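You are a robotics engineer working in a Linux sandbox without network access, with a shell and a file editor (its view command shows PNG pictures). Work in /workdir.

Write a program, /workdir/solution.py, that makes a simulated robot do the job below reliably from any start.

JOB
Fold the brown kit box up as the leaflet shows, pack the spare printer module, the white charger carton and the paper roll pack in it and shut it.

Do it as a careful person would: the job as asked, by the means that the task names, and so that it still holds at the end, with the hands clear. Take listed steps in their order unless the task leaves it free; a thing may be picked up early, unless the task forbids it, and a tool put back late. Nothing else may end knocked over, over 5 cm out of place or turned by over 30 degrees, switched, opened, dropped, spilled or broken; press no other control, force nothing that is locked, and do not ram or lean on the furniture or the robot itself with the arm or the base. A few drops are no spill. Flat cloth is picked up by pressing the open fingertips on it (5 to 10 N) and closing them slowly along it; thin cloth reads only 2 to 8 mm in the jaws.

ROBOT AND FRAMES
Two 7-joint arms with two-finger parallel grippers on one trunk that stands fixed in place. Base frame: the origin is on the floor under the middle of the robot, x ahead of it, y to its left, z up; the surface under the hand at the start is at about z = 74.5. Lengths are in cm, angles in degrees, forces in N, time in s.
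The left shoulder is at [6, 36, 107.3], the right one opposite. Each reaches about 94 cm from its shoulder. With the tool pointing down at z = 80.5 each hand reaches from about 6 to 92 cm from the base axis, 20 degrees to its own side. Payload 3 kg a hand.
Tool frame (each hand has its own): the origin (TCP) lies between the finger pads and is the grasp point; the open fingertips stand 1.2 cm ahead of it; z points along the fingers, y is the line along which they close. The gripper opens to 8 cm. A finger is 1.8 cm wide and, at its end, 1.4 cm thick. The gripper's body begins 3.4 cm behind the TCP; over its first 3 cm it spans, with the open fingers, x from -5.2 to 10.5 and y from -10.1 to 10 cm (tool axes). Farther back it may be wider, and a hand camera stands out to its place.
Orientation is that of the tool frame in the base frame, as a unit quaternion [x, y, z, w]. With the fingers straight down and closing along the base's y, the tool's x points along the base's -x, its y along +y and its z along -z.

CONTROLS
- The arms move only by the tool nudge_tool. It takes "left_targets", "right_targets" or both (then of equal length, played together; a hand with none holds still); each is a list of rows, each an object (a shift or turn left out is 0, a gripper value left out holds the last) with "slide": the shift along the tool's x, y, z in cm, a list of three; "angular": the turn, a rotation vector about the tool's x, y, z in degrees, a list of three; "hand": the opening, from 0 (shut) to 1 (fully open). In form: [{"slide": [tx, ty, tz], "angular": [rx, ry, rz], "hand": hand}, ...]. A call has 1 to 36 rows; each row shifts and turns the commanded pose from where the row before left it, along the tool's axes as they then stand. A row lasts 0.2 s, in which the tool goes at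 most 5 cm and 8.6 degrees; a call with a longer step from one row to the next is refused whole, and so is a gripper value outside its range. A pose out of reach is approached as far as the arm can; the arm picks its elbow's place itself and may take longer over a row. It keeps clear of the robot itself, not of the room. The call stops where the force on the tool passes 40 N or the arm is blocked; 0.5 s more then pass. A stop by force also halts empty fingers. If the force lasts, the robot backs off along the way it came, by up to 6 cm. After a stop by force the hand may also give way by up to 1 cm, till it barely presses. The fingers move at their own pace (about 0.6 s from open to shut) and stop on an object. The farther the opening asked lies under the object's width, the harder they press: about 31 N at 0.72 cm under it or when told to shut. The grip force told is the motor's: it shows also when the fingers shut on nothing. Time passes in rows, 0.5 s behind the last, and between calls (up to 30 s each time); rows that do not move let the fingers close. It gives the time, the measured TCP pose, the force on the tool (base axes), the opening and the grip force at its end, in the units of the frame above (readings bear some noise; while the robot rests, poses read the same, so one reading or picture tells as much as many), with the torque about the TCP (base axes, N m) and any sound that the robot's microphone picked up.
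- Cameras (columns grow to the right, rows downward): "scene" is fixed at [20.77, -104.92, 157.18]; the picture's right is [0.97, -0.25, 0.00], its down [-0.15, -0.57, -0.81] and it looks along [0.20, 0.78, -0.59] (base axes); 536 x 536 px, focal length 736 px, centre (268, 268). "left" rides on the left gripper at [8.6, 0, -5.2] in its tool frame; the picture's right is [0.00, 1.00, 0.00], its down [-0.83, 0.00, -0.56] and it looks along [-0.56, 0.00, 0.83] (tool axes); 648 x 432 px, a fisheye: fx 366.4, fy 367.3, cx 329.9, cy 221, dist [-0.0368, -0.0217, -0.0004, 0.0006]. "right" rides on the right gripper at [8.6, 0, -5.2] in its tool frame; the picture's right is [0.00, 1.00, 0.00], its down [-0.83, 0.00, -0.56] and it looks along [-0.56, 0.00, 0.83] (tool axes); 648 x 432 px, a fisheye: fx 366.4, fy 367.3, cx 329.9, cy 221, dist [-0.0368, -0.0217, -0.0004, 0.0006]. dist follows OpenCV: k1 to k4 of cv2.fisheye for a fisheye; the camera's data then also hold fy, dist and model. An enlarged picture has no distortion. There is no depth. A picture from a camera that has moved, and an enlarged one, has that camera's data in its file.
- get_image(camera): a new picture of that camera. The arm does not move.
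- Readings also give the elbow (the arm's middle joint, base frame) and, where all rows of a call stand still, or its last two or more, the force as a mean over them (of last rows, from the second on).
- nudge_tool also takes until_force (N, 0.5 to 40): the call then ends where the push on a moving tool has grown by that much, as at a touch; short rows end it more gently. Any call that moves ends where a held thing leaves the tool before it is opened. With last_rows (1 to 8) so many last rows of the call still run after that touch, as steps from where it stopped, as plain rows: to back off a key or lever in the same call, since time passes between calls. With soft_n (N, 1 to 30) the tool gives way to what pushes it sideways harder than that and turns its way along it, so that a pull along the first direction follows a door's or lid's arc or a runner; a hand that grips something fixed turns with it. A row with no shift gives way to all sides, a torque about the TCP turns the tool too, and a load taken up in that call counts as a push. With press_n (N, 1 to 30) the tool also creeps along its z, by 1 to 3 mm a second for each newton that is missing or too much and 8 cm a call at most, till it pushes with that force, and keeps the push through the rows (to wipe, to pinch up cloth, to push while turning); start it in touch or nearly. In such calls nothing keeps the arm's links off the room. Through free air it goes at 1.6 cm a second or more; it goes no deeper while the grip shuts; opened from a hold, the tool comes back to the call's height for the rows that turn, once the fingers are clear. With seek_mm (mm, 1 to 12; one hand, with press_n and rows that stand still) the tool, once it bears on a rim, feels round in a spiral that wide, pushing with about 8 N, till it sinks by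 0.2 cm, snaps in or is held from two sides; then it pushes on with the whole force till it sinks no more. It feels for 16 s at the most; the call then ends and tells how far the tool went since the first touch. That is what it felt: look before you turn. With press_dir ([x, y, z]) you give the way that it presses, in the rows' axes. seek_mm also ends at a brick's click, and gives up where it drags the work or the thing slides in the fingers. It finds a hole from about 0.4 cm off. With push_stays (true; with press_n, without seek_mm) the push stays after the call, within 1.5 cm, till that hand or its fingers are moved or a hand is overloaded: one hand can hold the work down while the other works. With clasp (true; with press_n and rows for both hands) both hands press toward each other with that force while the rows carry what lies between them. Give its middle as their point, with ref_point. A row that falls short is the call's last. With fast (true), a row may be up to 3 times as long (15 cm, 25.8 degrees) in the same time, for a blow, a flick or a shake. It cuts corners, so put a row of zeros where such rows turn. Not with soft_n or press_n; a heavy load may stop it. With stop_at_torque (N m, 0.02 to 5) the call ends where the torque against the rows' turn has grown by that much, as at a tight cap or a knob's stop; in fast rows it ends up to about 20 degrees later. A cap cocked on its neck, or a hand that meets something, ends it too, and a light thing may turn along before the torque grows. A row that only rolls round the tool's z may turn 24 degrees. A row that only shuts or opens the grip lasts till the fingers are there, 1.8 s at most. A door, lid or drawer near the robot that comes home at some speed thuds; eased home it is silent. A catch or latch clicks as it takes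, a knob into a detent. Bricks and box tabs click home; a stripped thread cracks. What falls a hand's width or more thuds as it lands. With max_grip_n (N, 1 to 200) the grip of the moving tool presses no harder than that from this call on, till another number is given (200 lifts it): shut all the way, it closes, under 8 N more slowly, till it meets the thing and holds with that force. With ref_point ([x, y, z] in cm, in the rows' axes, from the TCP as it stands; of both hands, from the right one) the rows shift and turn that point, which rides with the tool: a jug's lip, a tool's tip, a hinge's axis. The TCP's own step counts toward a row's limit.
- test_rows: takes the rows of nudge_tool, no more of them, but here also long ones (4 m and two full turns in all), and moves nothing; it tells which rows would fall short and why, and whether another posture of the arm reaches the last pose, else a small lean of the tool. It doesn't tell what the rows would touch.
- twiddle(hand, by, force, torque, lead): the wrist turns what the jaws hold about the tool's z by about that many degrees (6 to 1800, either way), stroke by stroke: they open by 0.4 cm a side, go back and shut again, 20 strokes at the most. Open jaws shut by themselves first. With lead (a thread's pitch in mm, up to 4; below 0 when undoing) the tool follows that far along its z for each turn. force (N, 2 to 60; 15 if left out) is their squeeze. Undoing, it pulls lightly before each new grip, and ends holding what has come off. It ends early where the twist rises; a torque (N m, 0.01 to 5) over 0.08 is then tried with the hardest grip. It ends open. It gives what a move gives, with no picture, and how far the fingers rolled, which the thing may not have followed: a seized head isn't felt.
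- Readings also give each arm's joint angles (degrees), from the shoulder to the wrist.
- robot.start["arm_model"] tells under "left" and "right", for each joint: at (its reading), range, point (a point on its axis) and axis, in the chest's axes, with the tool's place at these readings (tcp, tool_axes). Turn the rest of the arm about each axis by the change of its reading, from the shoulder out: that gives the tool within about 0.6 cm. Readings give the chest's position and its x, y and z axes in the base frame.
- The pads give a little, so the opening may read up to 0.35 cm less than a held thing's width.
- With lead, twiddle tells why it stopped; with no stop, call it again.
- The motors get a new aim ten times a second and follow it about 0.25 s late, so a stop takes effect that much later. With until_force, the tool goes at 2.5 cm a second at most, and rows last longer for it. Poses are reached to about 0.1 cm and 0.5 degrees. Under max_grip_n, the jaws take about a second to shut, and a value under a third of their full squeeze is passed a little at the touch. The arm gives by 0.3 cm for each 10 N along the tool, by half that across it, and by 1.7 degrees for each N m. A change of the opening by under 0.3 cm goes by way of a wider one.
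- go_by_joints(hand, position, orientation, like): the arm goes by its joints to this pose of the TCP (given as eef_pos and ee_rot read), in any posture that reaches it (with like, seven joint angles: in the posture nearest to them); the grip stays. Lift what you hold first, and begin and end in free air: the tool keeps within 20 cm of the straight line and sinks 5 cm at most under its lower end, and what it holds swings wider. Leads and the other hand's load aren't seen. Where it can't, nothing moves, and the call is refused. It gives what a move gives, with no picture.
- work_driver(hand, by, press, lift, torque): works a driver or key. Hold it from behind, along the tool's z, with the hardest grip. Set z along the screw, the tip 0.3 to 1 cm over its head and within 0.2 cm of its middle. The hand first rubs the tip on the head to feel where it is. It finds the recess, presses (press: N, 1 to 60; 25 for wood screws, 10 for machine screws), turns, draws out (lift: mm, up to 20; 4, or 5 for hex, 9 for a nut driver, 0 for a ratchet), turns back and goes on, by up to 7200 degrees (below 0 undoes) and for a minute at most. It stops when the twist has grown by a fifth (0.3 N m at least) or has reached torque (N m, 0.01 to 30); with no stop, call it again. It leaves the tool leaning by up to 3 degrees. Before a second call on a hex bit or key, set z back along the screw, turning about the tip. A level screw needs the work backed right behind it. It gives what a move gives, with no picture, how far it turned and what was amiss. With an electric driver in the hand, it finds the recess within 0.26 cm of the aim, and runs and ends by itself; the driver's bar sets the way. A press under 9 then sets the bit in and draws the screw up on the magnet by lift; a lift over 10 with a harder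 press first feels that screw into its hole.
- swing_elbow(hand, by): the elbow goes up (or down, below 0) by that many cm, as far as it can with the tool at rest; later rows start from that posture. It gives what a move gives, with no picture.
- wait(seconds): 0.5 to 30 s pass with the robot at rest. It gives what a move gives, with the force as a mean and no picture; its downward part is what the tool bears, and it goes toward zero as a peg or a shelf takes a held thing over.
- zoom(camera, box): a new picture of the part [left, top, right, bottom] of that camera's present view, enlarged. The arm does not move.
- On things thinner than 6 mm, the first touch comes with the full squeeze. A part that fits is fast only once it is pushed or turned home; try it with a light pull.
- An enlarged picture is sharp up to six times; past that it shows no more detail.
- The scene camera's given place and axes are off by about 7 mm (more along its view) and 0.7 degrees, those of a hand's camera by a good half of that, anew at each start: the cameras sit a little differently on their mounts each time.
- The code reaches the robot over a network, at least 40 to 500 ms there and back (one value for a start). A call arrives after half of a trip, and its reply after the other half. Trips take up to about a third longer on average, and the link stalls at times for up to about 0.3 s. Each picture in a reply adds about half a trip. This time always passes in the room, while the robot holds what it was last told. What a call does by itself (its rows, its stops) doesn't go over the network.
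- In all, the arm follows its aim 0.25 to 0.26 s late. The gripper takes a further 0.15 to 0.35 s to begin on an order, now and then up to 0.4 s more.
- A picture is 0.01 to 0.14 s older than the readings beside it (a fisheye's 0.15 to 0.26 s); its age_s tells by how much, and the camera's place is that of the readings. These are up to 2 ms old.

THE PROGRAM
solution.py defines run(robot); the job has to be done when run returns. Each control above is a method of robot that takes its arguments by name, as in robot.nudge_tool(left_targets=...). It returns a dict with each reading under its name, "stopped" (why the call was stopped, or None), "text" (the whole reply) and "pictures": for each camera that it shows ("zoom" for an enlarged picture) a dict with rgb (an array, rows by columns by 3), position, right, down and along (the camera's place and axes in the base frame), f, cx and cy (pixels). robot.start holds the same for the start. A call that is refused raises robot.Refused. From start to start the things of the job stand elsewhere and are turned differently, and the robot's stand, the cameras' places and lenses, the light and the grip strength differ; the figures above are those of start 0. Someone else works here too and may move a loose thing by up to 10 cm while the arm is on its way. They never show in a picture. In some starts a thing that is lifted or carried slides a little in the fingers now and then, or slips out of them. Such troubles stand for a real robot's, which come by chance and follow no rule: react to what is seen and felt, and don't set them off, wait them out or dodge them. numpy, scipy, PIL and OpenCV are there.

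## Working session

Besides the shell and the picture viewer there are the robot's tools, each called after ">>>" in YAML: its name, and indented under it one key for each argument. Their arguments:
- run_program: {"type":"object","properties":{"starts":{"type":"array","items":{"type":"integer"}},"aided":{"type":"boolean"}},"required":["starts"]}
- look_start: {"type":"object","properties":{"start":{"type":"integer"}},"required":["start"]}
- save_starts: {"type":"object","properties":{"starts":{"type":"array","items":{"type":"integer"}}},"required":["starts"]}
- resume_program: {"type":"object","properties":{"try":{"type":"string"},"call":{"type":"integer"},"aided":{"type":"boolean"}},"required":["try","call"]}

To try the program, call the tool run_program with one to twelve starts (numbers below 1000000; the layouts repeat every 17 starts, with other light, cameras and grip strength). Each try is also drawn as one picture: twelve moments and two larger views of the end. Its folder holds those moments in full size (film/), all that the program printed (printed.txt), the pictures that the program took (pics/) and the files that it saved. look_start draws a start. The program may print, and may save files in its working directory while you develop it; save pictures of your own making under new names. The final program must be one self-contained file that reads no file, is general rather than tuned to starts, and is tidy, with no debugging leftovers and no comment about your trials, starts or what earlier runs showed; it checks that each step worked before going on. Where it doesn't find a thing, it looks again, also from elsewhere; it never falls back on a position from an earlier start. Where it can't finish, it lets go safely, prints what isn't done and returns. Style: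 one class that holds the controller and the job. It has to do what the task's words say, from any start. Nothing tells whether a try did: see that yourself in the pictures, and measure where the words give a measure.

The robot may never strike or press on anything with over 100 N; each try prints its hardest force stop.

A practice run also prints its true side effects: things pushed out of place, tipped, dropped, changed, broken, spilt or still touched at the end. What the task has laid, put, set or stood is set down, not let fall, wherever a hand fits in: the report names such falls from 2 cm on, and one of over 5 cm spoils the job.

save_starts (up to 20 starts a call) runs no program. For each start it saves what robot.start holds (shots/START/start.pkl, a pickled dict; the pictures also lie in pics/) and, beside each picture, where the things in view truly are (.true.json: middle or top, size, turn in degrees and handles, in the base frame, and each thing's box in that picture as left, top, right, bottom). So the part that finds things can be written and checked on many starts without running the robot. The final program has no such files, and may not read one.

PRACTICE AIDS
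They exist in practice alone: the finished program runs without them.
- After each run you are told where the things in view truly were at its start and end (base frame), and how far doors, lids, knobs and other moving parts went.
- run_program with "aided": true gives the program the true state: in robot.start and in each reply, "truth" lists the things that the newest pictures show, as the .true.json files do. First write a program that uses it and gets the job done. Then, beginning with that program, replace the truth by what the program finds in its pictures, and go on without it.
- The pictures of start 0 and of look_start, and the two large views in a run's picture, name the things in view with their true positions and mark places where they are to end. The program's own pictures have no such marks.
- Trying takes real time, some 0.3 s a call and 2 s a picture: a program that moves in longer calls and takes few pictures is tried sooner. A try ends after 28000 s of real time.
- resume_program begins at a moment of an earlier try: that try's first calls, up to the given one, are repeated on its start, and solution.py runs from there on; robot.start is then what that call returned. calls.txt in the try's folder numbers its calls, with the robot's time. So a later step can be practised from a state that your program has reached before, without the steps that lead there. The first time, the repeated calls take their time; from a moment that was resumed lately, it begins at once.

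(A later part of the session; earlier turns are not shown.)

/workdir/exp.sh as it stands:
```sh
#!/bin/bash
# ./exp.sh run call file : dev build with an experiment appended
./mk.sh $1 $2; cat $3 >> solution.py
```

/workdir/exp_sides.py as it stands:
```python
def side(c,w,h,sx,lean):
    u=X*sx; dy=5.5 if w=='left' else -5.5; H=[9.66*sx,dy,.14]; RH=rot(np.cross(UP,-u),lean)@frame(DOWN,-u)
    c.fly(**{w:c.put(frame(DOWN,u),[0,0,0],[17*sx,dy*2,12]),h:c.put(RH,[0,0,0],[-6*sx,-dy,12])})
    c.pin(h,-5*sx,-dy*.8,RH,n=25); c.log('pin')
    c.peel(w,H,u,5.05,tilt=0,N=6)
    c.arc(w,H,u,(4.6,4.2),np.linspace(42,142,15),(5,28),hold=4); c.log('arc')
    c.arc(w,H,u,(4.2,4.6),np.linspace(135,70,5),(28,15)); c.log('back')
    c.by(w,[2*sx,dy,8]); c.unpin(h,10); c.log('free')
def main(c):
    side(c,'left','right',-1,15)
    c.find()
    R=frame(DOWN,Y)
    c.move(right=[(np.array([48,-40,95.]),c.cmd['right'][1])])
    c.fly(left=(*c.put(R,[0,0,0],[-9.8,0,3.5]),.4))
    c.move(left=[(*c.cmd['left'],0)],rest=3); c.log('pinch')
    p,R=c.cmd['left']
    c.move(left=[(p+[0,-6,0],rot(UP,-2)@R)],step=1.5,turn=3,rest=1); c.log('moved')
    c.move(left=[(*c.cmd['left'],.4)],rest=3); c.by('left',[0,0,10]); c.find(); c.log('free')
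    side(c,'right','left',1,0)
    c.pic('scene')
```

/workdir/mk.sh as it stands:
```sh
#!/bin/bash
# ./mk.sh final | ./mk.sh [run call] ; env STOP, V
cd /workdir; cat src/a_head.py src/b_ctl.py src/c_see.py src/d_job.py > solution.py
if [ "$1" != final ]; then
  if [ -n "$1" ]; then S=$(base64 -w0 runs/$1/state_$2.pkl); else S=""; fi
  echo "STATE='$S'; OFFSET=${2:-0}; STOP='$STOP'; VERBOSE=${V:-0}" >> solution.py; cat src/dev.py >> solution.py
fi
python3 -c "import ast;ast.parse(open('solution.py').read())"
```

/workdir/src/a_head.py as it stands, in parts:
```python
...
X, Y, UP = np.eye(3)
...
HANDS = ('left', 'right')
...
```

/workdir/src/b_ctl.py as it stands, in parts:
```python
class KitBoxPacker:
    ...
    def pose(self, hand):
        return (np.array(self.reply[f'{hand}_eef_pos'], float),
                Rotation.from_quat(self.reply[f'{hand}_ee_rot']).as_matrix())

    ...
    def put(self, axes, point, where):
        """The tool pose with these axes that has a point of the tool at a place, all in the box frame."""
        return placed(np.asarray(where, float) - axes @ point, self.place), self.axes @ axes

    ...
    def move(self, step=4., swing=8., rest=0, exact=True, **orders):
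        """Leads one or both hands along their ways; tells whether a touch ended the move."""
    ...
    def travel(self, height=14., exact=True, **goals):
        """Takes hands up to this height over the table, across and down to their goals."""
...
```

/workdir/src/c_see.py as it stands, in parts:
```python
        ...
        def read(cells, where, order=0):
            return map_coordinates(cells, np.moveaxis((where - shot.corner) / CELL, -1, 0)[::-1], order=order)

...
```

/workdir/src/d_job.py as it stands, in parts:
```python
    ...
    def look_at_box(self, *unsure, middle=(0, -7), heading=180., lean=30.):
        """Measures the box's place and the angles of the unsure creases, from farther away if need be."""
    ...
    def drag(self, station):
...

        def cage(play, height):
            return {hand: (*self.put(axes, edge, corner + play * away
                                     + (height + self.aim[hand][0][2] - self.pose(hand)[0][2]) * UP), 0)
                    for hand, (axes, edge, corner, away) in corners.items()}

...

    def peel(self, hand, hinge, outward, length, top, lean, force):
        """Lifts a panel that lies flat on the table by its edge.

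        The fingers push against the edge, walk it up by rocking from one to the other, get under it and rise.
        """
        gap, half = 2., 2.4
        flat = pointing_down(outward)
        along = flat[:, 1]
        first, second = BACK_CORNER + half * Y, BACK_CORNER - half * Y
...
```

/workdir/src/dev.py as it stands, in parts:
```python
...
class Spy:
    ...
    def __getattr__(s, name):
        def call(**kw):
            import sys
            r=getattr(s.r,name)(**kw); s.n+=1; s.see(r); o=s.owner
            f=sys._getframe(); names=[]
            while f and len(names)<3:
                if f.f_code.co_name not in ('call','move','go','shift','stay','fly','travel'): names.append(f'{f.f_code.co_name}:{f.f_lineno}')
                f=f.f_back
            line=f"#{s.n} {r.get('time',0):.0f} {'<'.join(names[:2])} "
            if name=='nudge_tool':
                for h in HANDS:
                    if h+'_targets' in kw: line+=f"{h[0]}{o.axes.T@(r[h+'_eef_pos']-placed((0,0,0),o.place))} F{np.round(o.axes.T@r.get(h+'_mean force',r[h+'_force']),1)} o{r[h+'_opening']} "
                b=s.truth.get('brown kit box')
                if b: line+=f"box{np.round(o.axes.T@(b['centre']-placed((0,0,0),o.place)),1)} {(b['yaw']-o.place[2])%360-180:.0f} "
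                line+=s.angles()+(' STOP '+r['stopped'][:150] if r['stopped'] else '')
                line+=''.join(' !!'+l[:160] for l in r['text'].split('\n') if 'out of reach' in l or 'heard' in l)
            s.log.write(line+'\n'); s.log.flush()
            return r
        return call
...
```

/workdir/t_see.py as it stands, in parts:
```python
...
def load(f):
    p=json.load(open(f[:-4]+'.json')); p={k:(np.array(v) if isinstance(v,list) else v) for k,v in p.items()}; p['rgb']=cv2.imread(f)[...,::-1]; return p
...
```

```bash
cd /workdir && cat > lg.sh <<'EOF'
#!/bin/bash
# ./lg.sh run from to : the log lines of these calls, shortened
d=$(ls -d runs/$1* | head -1); [ -n "$4" ] && d=runs/$1_start$4
awk -v a=$2 -v b=$3 '/^#/{n=substr($1,2)+0} n>=a && n<=b' $d/log.txt | grep -v 'shoot:' | sed -e 's/STOP stopped in row \([0-9]*\) (\([lr]\)[a-z]* hand): the force on the tool changed.*/TOUCH\1\2/' -e 's/STOP stopped in row \([0-9]*\) (\([lr]\)[a-z]* hand): the force on the tool passed.*/FORCESTOP\1\2/' -e 's/  */ /g' -e 's/\[ /[/g' -e 's/ \]/]/g' | cut -c1-${W:-260}
EOF
chmod +x lg.sh; ./lg.sh 059 42 92
```

```text
#42 82 drag:798<slide:778 l[-11.06 15.68 2.45] F[-0.2 0.1 -0.7] o0.02 r[10.45 -29.43 2.33] F[-0.1 -0.2 0.3] o0.0 box[-0. -0. 0.1] -0 
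#43 83 lead:796<drag:800 l[-10.98 15.78 1.61] F[0.6 -0.1 0.3] o0.02 r[10.68 -29.47 1.92] F[0. 0. 0.2] o0.0 box[-0. -0. 0.1] -0 
#44 85 lead:796<drag:800 l[-10.99 15.76 1.41] F[0.4 0.2 0.3] o0.02 r[10.77 -29.5 1.58] F[-0.4 -1.1 -0.3] o0.0 box[-0. -0. 0.1] -0 
#45 86 lead:796<drag:800 l[-10.31 15.05 1.36] F[0.3 -0.2 -0.7] o0.02 r[10.11 -28.93 1.53] F[-0.7 -1. -0.5] o0.0 box[-0. -0. 0.1] -0 
#46 88 lead:796<drag:805 l[-10.38 15.13 1.41] F[0.1 -0.5 0.2] o0.02 r[10.15 -28.9 1.51] F[1.7 -0. 1.7] o0.0 box[-0. -0.5 0.2] 0 
#47 90 lead:796<drag:805 l[-10.35 15.04 1.39] F[-0.6 0.1 0.8] o0.02 r[10.09 -28.78 1.38] F[0.2 -0.6 1.1] o0.0 box[0.1 -0.3 0.2] 1 
#48 92 lead:796<drag:805 l[-10.46 15.04 1.28] F[-0.4 -0.3 -0.2] o0.02 r[10.17 -28.83 1.68] F[0.2 -0.2 2.] o0.0 box[-0. -0.5 0.2] 1 
#49 94 lead:796<drag:805 l[-10.46 15.22 1.25] F[0.6 1.7 0.3] o0.02 r[10.33 -28.89 1.67] F[5.1 -1.2 6.6] o0.0 box[1. -2.3 0.2] 5 
#50 95 lead:796<drag:806 l[-11.11 15.81 2.] F[-0.5 0.1 0.] o0.02 r[10.87 -29.37 1.93] F[0.5 -0.6 0.3] o0.0 box[1. -2.3 0.2] 5 
#51 98 look:596<look_at_box:603 l[-1.57 40.18 25.75] F[-0.2 0.1 -0.2] o0.02 r[2.29 -6.84 29.23] F[-0.4 0.3 0.8] o7.99 box[1. -2.3 0.2] 5 
 locate True [42.86 -12.1 -0.18] share 0.97 
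#53 102 drag:798<slide:778 l[-10.83 15.66 2.45] F[0.6 0. -0.8] o0.02 r[10.62 -29.39 2.55] F[0.1 0.5 0.1] o0.0 box[-0.1 -0.3 0.2] 0 
#54 104 lead:796<drag:800 l[-11.02 15.76 1.61] F[0.2 0.2 -0.3] o0.02 r[10.75 -29.32 1.83] F[-0.4 0.1 0.1] o0.0 box[-0.1 -0.3 0.2] 0 
#55 105 lead:796<drag:800 l[-11.01 15.83 1.34] F[0.6 -0.3 0.5] o0.02 r[10.71 -29.31 1.51] F[0.1 0.6 0.] o0.0 box[-0.1 -0.3 0.2] 0 
#56 106 lead:796<drag:800 l[-10.43 15.2 1.35] F[0.3 0. 0.7] o0.02 r[10.1 -28.64 1.56] F[-0.3 0.1 -0.3] o0.0 box[-0.1 -0.2 0.2] 0 
#57 108 lead:796<drag:805 l[-10.43 15.13 1.43] F[0.2 0.4 0.4] o0.02 r[10.15 -28.7 1.58] F[0.8 -1.4 2.3] o0.0 box[-0.1 -0.4 0.2] 1 
#58 110 lead:796<drag:806 l[-11.08 15.88 1.87] F[-0.3 0.2 0.8] o0.02 r[10.74 -29.3 2.01] F[-0.4 0.9 0.2] o0.0 box[-0.1 -0.4 0.2] 1 
#59 113 look:596<look_at_box:603 l[-1.54 39.91 25.88] F[0.3 0.8 0.2] o0.02 r[2.2 -6.62 28.96] F[0.1 0.1 0.] o7.98 box[-0.1 -0.4 0.2] 1 
 locate True [42.01 -10.16 -4.26] share 0.91 
#61 119 fold_side:865<attempt:1196 l[-16.97 10.99 12.29] F[0.3 -0.3 -0.2] o0.02 r[6.18 -5.61 12.16] F[0.6 -0.4 0.8] o7.98 box[-0.1 -0.2 0.2] 0 
#62 122 pin:297<fold_side:867 r[4.49 -4.28 3.41] F[-0.3 -0. 0.2] o4.79 box[-0.1 -0.2 0.2] 0 
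#63 123 pin:297<fold_side:867 r[4.41 -4.39 2.61] F[-0.5 0.1 -0.4] o4.79 box[-0.1 -0.2 0.2] 0 
#64 124 touch_down:301<pin:298 r[4.45 -4.41 1.72] F[0. -0.2 -0.7] o4.79 box[-0.1 -0.2 0.1] 0 TOUCH4r
#65 126 touch_down:303<pin:298 r[4.46 -4.4 1.67] F[-6.8 -3.7 20.6] o4.79 box[-0.1 -0.2 0.1] 0 
#66 128 peel:828<fold_side:869 l[-16.33 5.66 2.8] F[-0.1 -0.4 -0.3] o2.01 box[0. -0.2 0.1] 0 
#67 129 peel:828<fold_side:869 l[-16.24 5.53 1.77] F[0.2 0.6 -0.2] o2.01 box[0. -0.2 0.1] 0 
#68 131 peel:829<fold_side:869 l[-16.19 5.49 1.6] F[-0.3 0.7 0.8] o2.01 box[0. -0.2 0.1] 0 
#69 132 peel:831<fold_side:869 l[-16.22 5.42 1.28] F[-0.3 -0.5 0.2] o2.01 box[0. -0.2 0.1] 0 
#70 133 peel:832<fold_side:869 l[-15.88 5.5 1.23] F[0.6 -0.7 1.2] o2.01 box[0. -0.1 0.1] 0 TOUCH4l
#71 134 peel:837<fold_side:869 l[-15.7 5.52 1.26] F[-3.1 0.6 0.3] o2.02 box[0. -0.1 0.1] 0 
#72 136 peel:843<fold_side:869 l[-15.65 5.25 1.56] F[-5.2 1.1 0.1] o1.93 box[0. -0.1 0.1] 0 rs=5
#73 139 peel:850<fold_side:869 l[-15.13 5.51 2.99] F[-4.6 1. -1.6] o2.0 box[0.2 -0.1 0.1] -1 rs=28
#74 147 fold_side:872<attempt:1196 l[-7.22 5.22 2.76] F[-8.3 1.2 20.2] o1.92 box[0.2 -0.1 0.1] -1 rbe=-55 rfe=-52 rs=154
#75 152 fold_side:872<attempt:1196 l[-7.21 5.22 2.76] F[-6.5 -1.2 17.2] o1.89 box[0.2 -0.1 0.1] -1 rbe=-56 rfe=-52 rs=154
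#76 153 fold_side:874<attempt:1196 l[-12.17 5.36 5.39] F[0.4 0.5 -0.2] o2.03 box[0.2 -0.1 0.1] -1 rbe=-30 rfe=-22 rs=91
#77 154 fold_side:875<attempt:1196 l[-14.2 10.82 13.58] F[-0.3 -0.1 0.3] o2.03 box[0.2 -0.1 0.1] -1 rbe=-30 rfe=-22 rs=91
#78 156 unpin:307<fold_side:876 r[4.51 -4.55 1.7] F[1.3 -1.9 2.8] o4.81 box[0.2 -0.1 0.1] -1 rbe=-30 rfe=-22 rs=91
#79 162 look:596<look_at_box:603 l[-1.03 40. 25.99] F[-0.2 0.1 -0.2] o2.03 r[2.08 -6.54 29.17] F[-0.1 -0. 0.1] o7.97 box[0.2 -0.1 0.1] -1 rbe=-30 rfe=-22 rs=91
 locate True [42.22 -10.15 -4.89] share 0.87 ns=92 nbe=-28 nfe=-22
 #80 the near side [0.02 0.15 0.11] 92 | rbe=-30 rfe=-22 rs=91
== fold the far side at 80
#81 166 carry:1000<slide:780 r[4.88 -37.79 25.78] F[0.2 -0.5 0.] o7.97 box[-0. -0.2 0.1] -0 rbe=-30 rfe=-22 rs=91
#82 170 carry:1001<slide:780 l[-9.23 -0.06 3.87] F[0.1 -0.7 0.2] o3.59 box[-0. -0.2 0.1] -0 rbe=-30 rfe=-22 rs=91
#83 171 carry:1001<slide:780 l[-9.58 0.04 3.15] F[-0.3 -0.5 -0.5] o3.59 box[-0. -0.2 0.1] -0 rbe=-30 rfe=-22 rs=91
#84 173 grip:255<carry:1003 l[-9.59 0.04 3.15] F[-0.2 -0.2 0.3] o0.24 box[0.1 -0.2 0.1] -0 rbe=-30 rfe=-22 rs=90
#85 174 carry:1009<slide:780 l[-10.06 4.11 3.17] F[0.3 0.6 0.] o0.24 box[-0.4 4.3 0.2] 2 rbe=-30 rfe=-22 rs=90 !!left hand out of reach, approached as far as the arm can: row 2 (row 2: joint 1, 2 at its end (1 is at the shoulder); short by 1.3 cm and 1.0 degre
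#86 176 grip:255<release:993 l[-10.07 4.11 3.18] F[0. -0.2 -0.] o3.16 box[-0.4 4.3 0.2] 2 rbe=-30 rfe=-22 rs=90
#87 178 unpin:307<let_go:316 l[-10.25 4.11 4.01] F[0.6 0.1 -0.5] o3.16 box[-0.4 4.3 0.2] 2 rbe=-30 rfe=-22 rs=90
#88 182 let_go:317<recover:1207 l[-4.61 45.96 26.02] F[0.1 0.3 0.1] o3.16 r[6.39 -31.3 26.11] F[-0.1 0.4 -0.2] o7.97 box[-0.4 4.3 0.2] 2 rbe=-30 rfe=-22 rs=90
#89 185 look:596<look_at_box:603 l[-4.27 45.72 26.] F[-0.3 -0.1 -0.1] o3.16 r[2.15 -6.61 28.93] F[-0.3 0.8 0.4] o7.97 box[-0.4 4.3 0.2] 2 rbe=-30 rfe=-22 rs=90
 locate True [42.3 -11.61 -5.76] share 0.95 ns=91 nbe=-28 nfe=-22 fs=-0
#91 188 carry:1000<slide:780 r[5.4 -36.07 26.24] F[0.1 -0.3 -0.3] o7.97 box[-0.1 -0.1 0.2] -0 rbe=-30 rfe=-22 rs=90
#92 192 carry:1001<slide:780 l[-9.84 -0.07 3.84] F[0.4 -0.1 -0.4] o3.56 box[-0.1 -0.1 0.2] -0 rbe=-30 rfe=-22 rs=90
```

```bash
cd /workdir && cat kin.py | head -60; grep -n "pinch\|def " exp_sides.py | head -30; grep -m1 "out of reach" runs/059_start12/log.txt | cut -c200-700; python3 - <<'EOF'
import pickle
s=pickle.load(open('shots/0/start.pkl','rb'))
for h in('left','right'):
    m=s['arm_model'][h]
    print(h,m if not isinstance(m,dict) else {k:(v if k!='joints' else [j['range'] for j in v]) for k,v in m.items()})
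EOF
```

```text
import numpy as np, pickle, re
from scipy.spatial.transform import Rotation as Rot
M=pickle.load(open('/workdir/shots/0/start.pkl','rb'))['arm_model']
def fk(h,q):
    m=M[h]; R=np.eye(3); t=np.zeros(3); P=[]; A=[]
    for a,p,ax,x in zip(m['at'],m['point'],m['axis'],q):
        p=np.array(p); ax=np.array(ax); P.append(R@p+t); A.append(R@ax)
        Q=Rot.from_rotvec(ax/np.linalg.norm(ax)*(x-a),degrees=True).as_matrix()
        t=R@(p-Q@p)+t; R=R@Q
    P.append(R@np.array(m['tcp'])+t)
    return np.array(P)+[0,0,107.3],np.array(A),R@np.array(m['tool_axes']).T
def seg(a,b,c,d):
    s=np.linspace(0,1,40)[:,None]; p=a+s*(b-a); q=c+s*(d-c); D=np.linalg.norm(p[:,None]-q[None],axis=2); i=np.unravel_index(D.argmin(),D.shape); return D.min(),s[i[0],0],s[i[1],0]
if __name__=='__main__':
    import sys
    for f in sys.argv[1:]:
        for b in open(f).read().split('--- ')[1:]:
            if 'meet the other' not in b: continue
            q={h:eval(re.search(h+r'_joint angles: (.*)',b).group(1)) for h in ('left','right')}
            K={h:fk(h,q[h]) for h in q}
            print(b.split('\n')[0],re.search(r'(\w+) hand out',b).group(1),K['left'][0][-1].round(1),K['right'][0][-1].round(1))
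            S={h:dict(fore=(P[3],P[4]),wr=(P[4],P[6]),hand=(P[6],P[7])) for h,(P,_,_) in K.items()}
            print('   ',*[f"{a}-{b}:{seg(*x,*y)[0]:.1f}({seg(*x,*y)[1]:.1f},{seg(*x,*y)[2]:.1f})" for a,x in S['left'].items() for b,y in S['right'].items() if seg(*x,*y)[0]<24])
1:def side(c,w,h,sx,lean):
9:def main(c):
15:    c.move(left=[(*c.cmd['left'],0)],rest=3); c.log('pinch')
, 2 at its end (1 is at the shoulder); short by 1.3 cm and 1.0 degrees)
left {'at': [-1.64, -2.1, -0.12, 127.19, -0.01, 54.91, -1.75], 'range': [[-164.0, 164.0], [-99.0, 99.0], [-164.0, 164.0], [6.0, 174.0], [-164.0, 164.0], [-33.0, 179.0], [-209.0, 119.0]], 'point': [[6.0, 36.0, 0.0], [6.0, 36.0, 0.0], [4.85, 35.97, 31.58], [13.09, 36.22, 31.88], [49.23, 37.32, 16.55], [49.23, 37.32, 16.55], [58.03, 37.59, 5.85]], 'axis': [[0.0, 0.0, -1.0], [-0.0285, 0.9996, 0.0], [0.0365, 0.001, -0.9993], [-0.0306, 0.9995, -0.0001], [-0.8178, -0.025, 0.575], [-0.0305, 0.9995, 0.0], [0.0001, 0.0, 1.0]], 'slides': [False, False, False, False, False, False, False], 'tcp': [58.02, 37.59, -4.15], 'tool_axes': [[-1.0, 0.0, 0.0001], [0.0, 1.0, 0.0], [-0.0001, 0.0, -1.0]]}
right {'at': [10.43, 3.87, 5.16, 113.51, -0.39, 62.64, 15.75], 'range': [[-164.0, 164.0], [-99.0, 99.0], [-164.0, 164.0], [6.0, 174.0], [-164.0, 164.0], [-33.0, 179.0], [-209.0, 119.0]], 'point': [[6.0, -36.0, 0.0], [6.0, -36.0, 0.0], [8.1, -35.61, 31.53], [16.02, -33.4, 30.97], [52.51, -23.16, 20.65], [52.51, -23.16, 20.65], [60.98, -20.77, 9.95]], 'axis': [[0.0, 0.0, 1.0], [-0.1811, 0.9835, 0.0], [0.0663, 0.0122, 0.9977], [-0.2686, 0.9632, 0.0061], [0.8548, 0.2412, -0.4596], [-0.2716, 0.9624, 0.0], [0.0, 0.0, -1.0]], 'slides': [False, False, False, False, False, False, False], 'tcp': [60.98, -20.77, -0.05], 'tool_axes': [[-1.0, -0.0001, 0.0], [-0.0001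, 1.0, 0.0], [0.0, 0.0, -1.0]]}
```

```bash
cd /workdir && cat exp_sides.py | sed -n 9,24p; python3 - <<'EOF'
s=open('src/dev.py').read()
s=s.replace("""            s.log.write(line+'\\n'); s.log.flush()""","""                for h in HANDS:
                    q=np.array(r[h+'_joint angles'])
                    if h+'_targets' in kw and (abs(q[2])>45 or 'out of reach' in r['text']): line+=f" {h[0]}q{np.round(q).astype(int)}"
            s.log.write(line+'\\n'); s.log.flush()""")
s=s.replace("' !!'+l[:160]","' !!'+l.replace('out of reach, approached as far as the arm can','OOR')[:200]")
open('src/dev.py','w').write(s)
EOF
cat > e1.py <<'EOF'
def run(robot):
    for h in HANDS: print(h, robot.start[h+'_joint angles'], robot.start[h+'_elbow'], robot.start[h+'_eef_pos'])
    print(robot.start['text'][-900:])
EOF
./exp.sh 059_start12 80 e1.py
```

```text
def main(c):
    side(c,'left','right',-1,15)
    c.find()
    R=frame(DOWN,Y)
    c.move(right=[(np.array([48,-40,95.]),c.cmd['right'][1])])
    c.fly(left=(*c.put(R,[0,0,0],[-9.8,0,3.5]),.4))
    c.move(left=[(*c.cmd['left'],0)],rest=3); c.log('pinch')
    p,R=c.cmd['left']
    c.move(left=[(p+[0,-6,0],rot(UP,-2)@R)],step=1.5,turn=3,rest=1); c.log('moved')
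    c.move(left=[(*c.cmd['left'],.4)],rest=3); c.by('left',[0,0,10]); c.find(); c.log('free')
    side(c,'right','left',1,0)
    c.pic('scene')
```

>>> resume_program:
  try: "059_start12"
  call: 85

```text
start 12: the program ran to its end; ended at 174 s after 0 calls; force stops 0; side effects: kit box right side is still touched; picture: runs/060_start12/film.png
truly, at the start (base frame, cm): brown kit box middle [44.4, -19.6, 74.6], turned -159.0 degrees; spare printer module middle [49.7, 20.7, 76.1], turned -163.0 degrees; brown kit box inside top [44.5, -19.8, 74.8], turned -159.0 degrees; white charger carton middle [46.7, 6.9, 75.9], turned 42.0 degrees; paper roll pack middle [33.2, 6.4, 76.0], turned -97.0 degrees; brown kit box left back ear middle [59.6, -24.9, 74.6], turned to 0.0 degrees (shut 90.0, open 0.0); brown kit box back wall middle [48.3, -29.4, 74.6], turned to -0.0 degrees (shut 90.0, open 0.0); brown kit box left lid wing middle [62.4, -34.9, 74.6], turned to 0.0 degrees (shut 90.0, open 0.0); brown kit box left side middle [55.8, -15.2, 74.6], turned to 0.0 degrees (shut 90.0, open 0.0); brown kit box lid middle [51.9, -38.7, 74.6], turned to 0.0 degrees (shut 90.0, open 0.0); leaflet middle [76.0, -12.1, 87.8], turned -71.0 degrees; brown kit box lid flap middle [55.3, -47.5, 74.6], turned to 0.0 degrees (shut 90.0, open 0.0); brown kit box right back ear middle [36.9, -33.8, 74.6], turned to 0.0 degrees (shut 90.0, open 0.0); brown kit box left front ear middle [52.0, -5.4, 74.6], turned to -0.0 degrees (shut 90.0, open 0.0); brown kit box right lid wing middle [41.6, -43.0, 74.6], turned to 0.0 degrees (shut 90.0, open 0.0); brown kit box inner wall middle [38.5, -4.6, 74.6], turned to -0.0 degrees (shut 90.0, open 0.0)
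truly, at the end (base frame, cm): brown kit box middle [42.2, -11.7, 74.7], turned 174.0 degrees; spare printer module middle [49.7, 20.7, 76.1], turned -163.0 degrees; brown kit box inside top [42.2, -11.9, 74.8], turned 174.0 degrees; white charger carton middle [59.9, 18.8, 75.9], turned 0.0 degrees; paper roll pack middle [33.2, 17.1, 76.0], turned -89.0 degrees; brown kit box right side middle [32.6, -10.8, 77.2], turned to 89.8 degrees (shut 90.0, open 0.0); brown kit box right front ear middle [32.5, -0.4, 77.2], turned to -21.7 degrees (shut 90.0, open 0.0); brown kit box right back ear middle [30.2, -20.6, 77.2], turned to -29.7 degrees (shut 90.0, open 0.0); brown kit box front wall middle [43.2, -1.3, 74.7], turned to 0.3 degrees (shut 90.0, open 0.0); brown kit box back wall middle [41.2, -22.1, 74.7], turned to -0.3 degrees (shut 90.0, open 0.0); brown kit box wall top middle [43.5, 1.6, 74.7], turned to -0.1 degrees (shut 90.0, open 0.0); brown kit box inner wall middle [43.8, 4.4, 74.7], turned to 0.1 degrees (shut 90.0, open 0.0); brown kit box right lid wing middle [29.1, -31.3, 74.7], turned to 0.1 degrees (shut 90.0, open 0.0); brown kit box left side middle [54.4, -12.9, 74.7], turned to 0.1 degrees (shut 90.0, open 0.0); brown kit box lid middle [40.2, -32.1, 74.7], turned to 0.0 degrees (shut 90.0, open 0.0); brown kit box left front ear middle [55.4, -2.5, 74.7], turned to 0.3 degrees (shut 90.0, open 0.0)
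truly, parts that move: brown kit box left back ear turns from 90 (shut) to 0 (open) degrees: 0 at the start, 0 to 0.1 on the way, 0.1 at the end; brown kit box back wall turns from 90 (shut) to 0 (open) degrees: -0 at the start, -0.3 to 0.1 on the way, -0.3 at the end; brown kit box left lid wing turns from 90 (shut) to 0 (open) degrees: 0 at the start, 0 to 0.1 on the way, 0.1 at the end; brown kit box left side turns from 90 (shut) to 0 (open) degrees: 0 at the start, 0 to 0.1 on the way, 0.1 at the end; brown kit box lid turns from 90 (shut) to 0 (open) degrees: 0 at the start, -0.1 to 0 on the way, 0 at the end; brown kit box lid flap turns from 90 (shut) to 0 (open) degrees: 0 at the start, 0 to 0.1 on the way, 0 at the end; brown kit box right back ear turns from 90 (shut) to 0 (open) degrees: 0 at the start, -55.8 to 0.1 on the way, -29.7 at the end; brown kit box left front ear turns from 90 (shut) to 0 (open) degrees: -0 at the start, -0 to 0.3 on the way, 0.3 at the end
left [163.7, -98.7, -97.9, 121.9, -101.6, 88.3, 10.6] [38.11, 36.77, 101.4] [32.61, -10.52, 77.67]
right [27.5, -29.1, -45.5, 150.5, -25.2, 53.5, 1.8] [-0.25, -45.94, 137.72] [43.85, -48.19, 100.3]
e: 174.1
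left_eef_pos: [32.61, -10.52, 77.67]
left_ee_rot: [0.742, 0.67, 0.003, 0.0]
left_force: [-0.1, 0.2, 0.0]
left_moment: [0.13, -0.02, 0.01]
left_opening: 0.26
left_gripper_force: 39.1
left_joint angles: [163.7, -98.7, -97.9, 121.9, -101.6, 88.3, 10.6]
left_elbow: [38.11, 36.77, 101.4]
left hand out of reach, approached as far as the arm can: row 2 (row 2: joint 1, 2 at its end (1 is at the shoulder); short by 1.3 cm and 1.0 degrees)
right_eef_pos: [43.85, -48.19, 100.3]
right_ee_rot: [0.003, 1.0, 0.002, 0.001]
right_force: [0.2, 1.1, -0.7]
right_moment: [-0.01, -0.01, 0.01]
right_opening: 7.98
right_gripper_force: 0.0
right_joint angles: [27.5, -29.1, -45.5, 150.5, -25.2, 53.5, 1.8]
right_elbow: [-0.25, -45.94, 137.72]
left joints allow a turn about the tool's z of: [220.0, -100.0]
chest position: [0.01, 0.02, 107.28]
chest axes: [[1.0, 0.0, 0.0], [0.0, 1.0, 0.0], [0.0, 0.0, 1.0]]
```

```bash
cd /workdir && python3 - <<'EOF'
s=open('src/dev.py').read()
s=s.replace("""                for h in HANDS:
                    q=np.array(r[h+'_joint angles'])
                    if h+'_targets' in kw and (abs(q[2])>45 or 'out of reach' in r['text']): line+=f" {h[0]}q{np.round(q).astype(int)}"
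""","""            if 'left_elbow' in r:
                with open('joints.txt','a') as f: f.write(f"#{s.n} {names[0]} "+' '.join(f"{h[0]} {np.round(r[h+'_eef_pos']).astype(int)} q{np.round(r[h+'_joint angles']).astype(int)} e{np.round(r[h+'_elbow']).astype(int)}" for h in HANDS)+'\\n')
""")
open('src/dev.py','w').write(s)
s=open('src/d_job.py').read()
old=s[s.index("        def cage(play, height):"):s.index("    def peel(self")]
new='''        sag = dict.fromkeys(HANDS, 0.)

        def cage(play, height):
            return {hand: (*self.put(axes, edge, corner + play * away + (height + sag[hand]) * UP), 0)
                    for hand, (axes, edge, corner, away) in corners.items()}

        def lead(play, height):
            met = self.move(**{hand: [pose] for hand, pose in cage(play, height).items()},
                            step=.4, swing=1, until_force=5)
            for hand in HANDS:
                sag[hand] += .5 * (self.aim[hand][0][2] - self.pose(hand)[0][2] - sag[hand])
            return met

        self.travel(**cage(.8, 1.2))
        if not any(lead(play, height) for play, height in ((.8, .45), (.8, .15), (.15, .13))):
            way = self.stations[station] - self.place
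            count = int(np.linalg.norm(way * (1, 1, .5)) / 3) + 1
            for _ in range(count):
                self.place = self.place + way / count
                if lead(.15, .13):
                    break
        self.move(**{hand: [(self.aim[hand][0] + UP, self.aim[hand][1])] for hand in HANDS}, step=.3, until_force=40)
        self.look_at_box()

'''
s=s.replace("}\n\n"+old,"}\n"+new)
open('src/d_job.py','w').write(s)
EOF
STOP='fold the far' V=1 ./mk.sh
```

```text
(no output)
```

>>> run_program:
  starts: [12]
  aided: true

```text
start 12: the program ran to its end; ended at 303 s after 161 calls; force stops 1, the hardest at 40 N; side effects: none; picture: runs/061_start12/film.png
truly, at the start (base frame, cm): brown kit box middle [44.4, -19.6, 74.6], turned -159.0 degrees; spare printer module middle [49.7, 20.7, 76.1], turned -163.0 degrees; brown kit box inside top [44.5, -19.8, 74.8], turned -159.0 degrees; white charger carton middle [46.7, 6.9, 75.9], turned 42.0 degrees; paper roll pack middle [33.2, 6.4, 76.0], turned -97.0 degrees; brown kit box left back ear middle [59.6, -24.9, 74.6], turned to 0.0 degrees (shut 90.0, open 0.0); brown kit box back wall middle [48.3, -29.4, 74.6], turned to -0.0 degrees (shut 90.0, open 0.0); brown kit box left lid wing middle [62.4, -34.9, 74.6], turned to 0.0 degrees (shut 90.0, open 0.0); brown kit box left side middle [55.8, -15.2, 74.6], turned to 0.0 degrees (shut 90.0, open 0.0); brown kit box lid middle [51.9, -38.7, 74.6], turned to 0.0 degrees (shut 90.0, open 0.0); leaflet middle [76.0, -12.1, 87.8], turned -71.0 degrees; brown kit box lid flap middle [55.3, -47.5, 74.6], turned to 0.0 degrees (shut 90.0, open 0.0); brown kit box right back ear middle [36.9, -33.8, 74.6], turned to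 0.0 degrees (shut 90.0, open 0.0); brown kit box left front ear middle [52.0, -5.4, 74.6], turned to -0.0 degrees (shut 90.0, open 0.0); brown kit box right lid wing middle [41.6, -43.0, 74.6], turned to 0.0 degrees (shut 90.0, open 0.0); brown kit box inner wall middle [38.5, -4.6, 74.6], turned to -0.0 degrees (shut 90.0, open 0.0)
truly, at the end (base frame, cm): brown kit box middle [42.1, -10.5, 74.6], turned 175.0 degrees; spare printer module middle [49.7, 20.7, 76.1], turned -163.0 degrees; brown kit box inside top [42.1, -10.7, 74.8], turned 175.0 degrees; white charger carton middle [60.0, 18.8, 75.9], turned 0.0 degrees; paper roll pack middle [33.3, 17.1, 76.0], turned -90.0 degrees; brown kit box lid flap middle [39.5, -40.3, 74.7], turned to 0.1 degrees (shut 90.0, open 0.0); brown kit box left lid wing middle [51.4, -32.1, 74.7], turned to 0.1 degrees (shut 90.0, open 0.0); brown kit box lid middle [40.3, -30.8, 74.6], turned to -0.0 degrees (shut 90.0, open 0.0); brown kit box right lid wing middle [29.2, -30.2, 74.7], turned to 0.0 degrees (shut 90.0, open 0.0); brown kit box inner wall middle [43.6, 5.7, 74.7], turned to 0.1 degrees (shut 90.0, open 0.0); long card divider middle [44.8, -75.5, 77.0], turned 0.0 degrees; brown kit box back wall middle [41.2, -20.9, 74.7], turned to 0.0 degrees (shut 90.0, open 0.0); brown kit box wall top middle [43.3, 2.8, 74.7], turned to -0.1 degrees (shut 90.0, open 0.0); brown kit box left back ear middle [53.4, -21.9, 74.7], turned to 0.1 degrees (shut 90.0, open 0.0); brown kit box right back ear middle [30.7, -19.8, 77.2], turned to -16.8 degrees (shut 90.0, open 0.0); brown kit box right front ear middle [32.9, 0.8, 77.2], turned to -9.6 degrees (shut 90.0, open 0.0)
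truly, parts that move: brown kit box left back ear turns from 90 (shut) to 0 (open) degrees: 0 at the start, 0 to 0.1 on the way, 0.1 at the end; brown kit box back wall turns from 90 (shut) to 0 (open) degrees: -0 at the start, -0 to 0.1 on the way, 0 at the end; brown kit box left lid wing turns from 90 (shut) to 0 (open) degrees: 0 at the start, 0 to 0.1 on the way, 0.1 at the end; brown kit box left side turns from 90 (shut) to 0 (open) degrees: 0 at the start, 0 to 0.1 on the way, 0.1 at the end; brown kit box lid turns from 90 (shut) to 0 (open) degrees: 0 at the start, -0.1 to 0 on the way, -0 at the end; brown kit box lid flap turns from 90 (shut) to 0 (open) degrees: 0 at the start, 0 to 0.1 on the way, 0.1 at the end; brown kit box right back ear turns from 90 (shut) to 0 (open) degrees: 0 at the start, -34.6 to 0.1 on the way, -16.8 at the end; brown kit box left front ear turns from 90 (shut) to 0 (open) degrees: -0 at the start, -0 to -0 on the way, 0 at the end
#11 the blank  [-0.01  0.03  0.34] 
#41  the work area  [-0.01  0.03  0.34] 
fold the near side: the box does not slide to its station
fold the near side: the box does not slide to its station
#160 the near side  [ 0.12  0.21 -0.12] 88
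Not done: fold the far side; fold the front ears; fold and lock the front wall; fold the near back ear; fold the far back ear; fold the back wall; fold the far wing; fold the flap; fold the near wing; pack the printer module; pack the charger carton; pack the paper roll pack; shut the lid.
```

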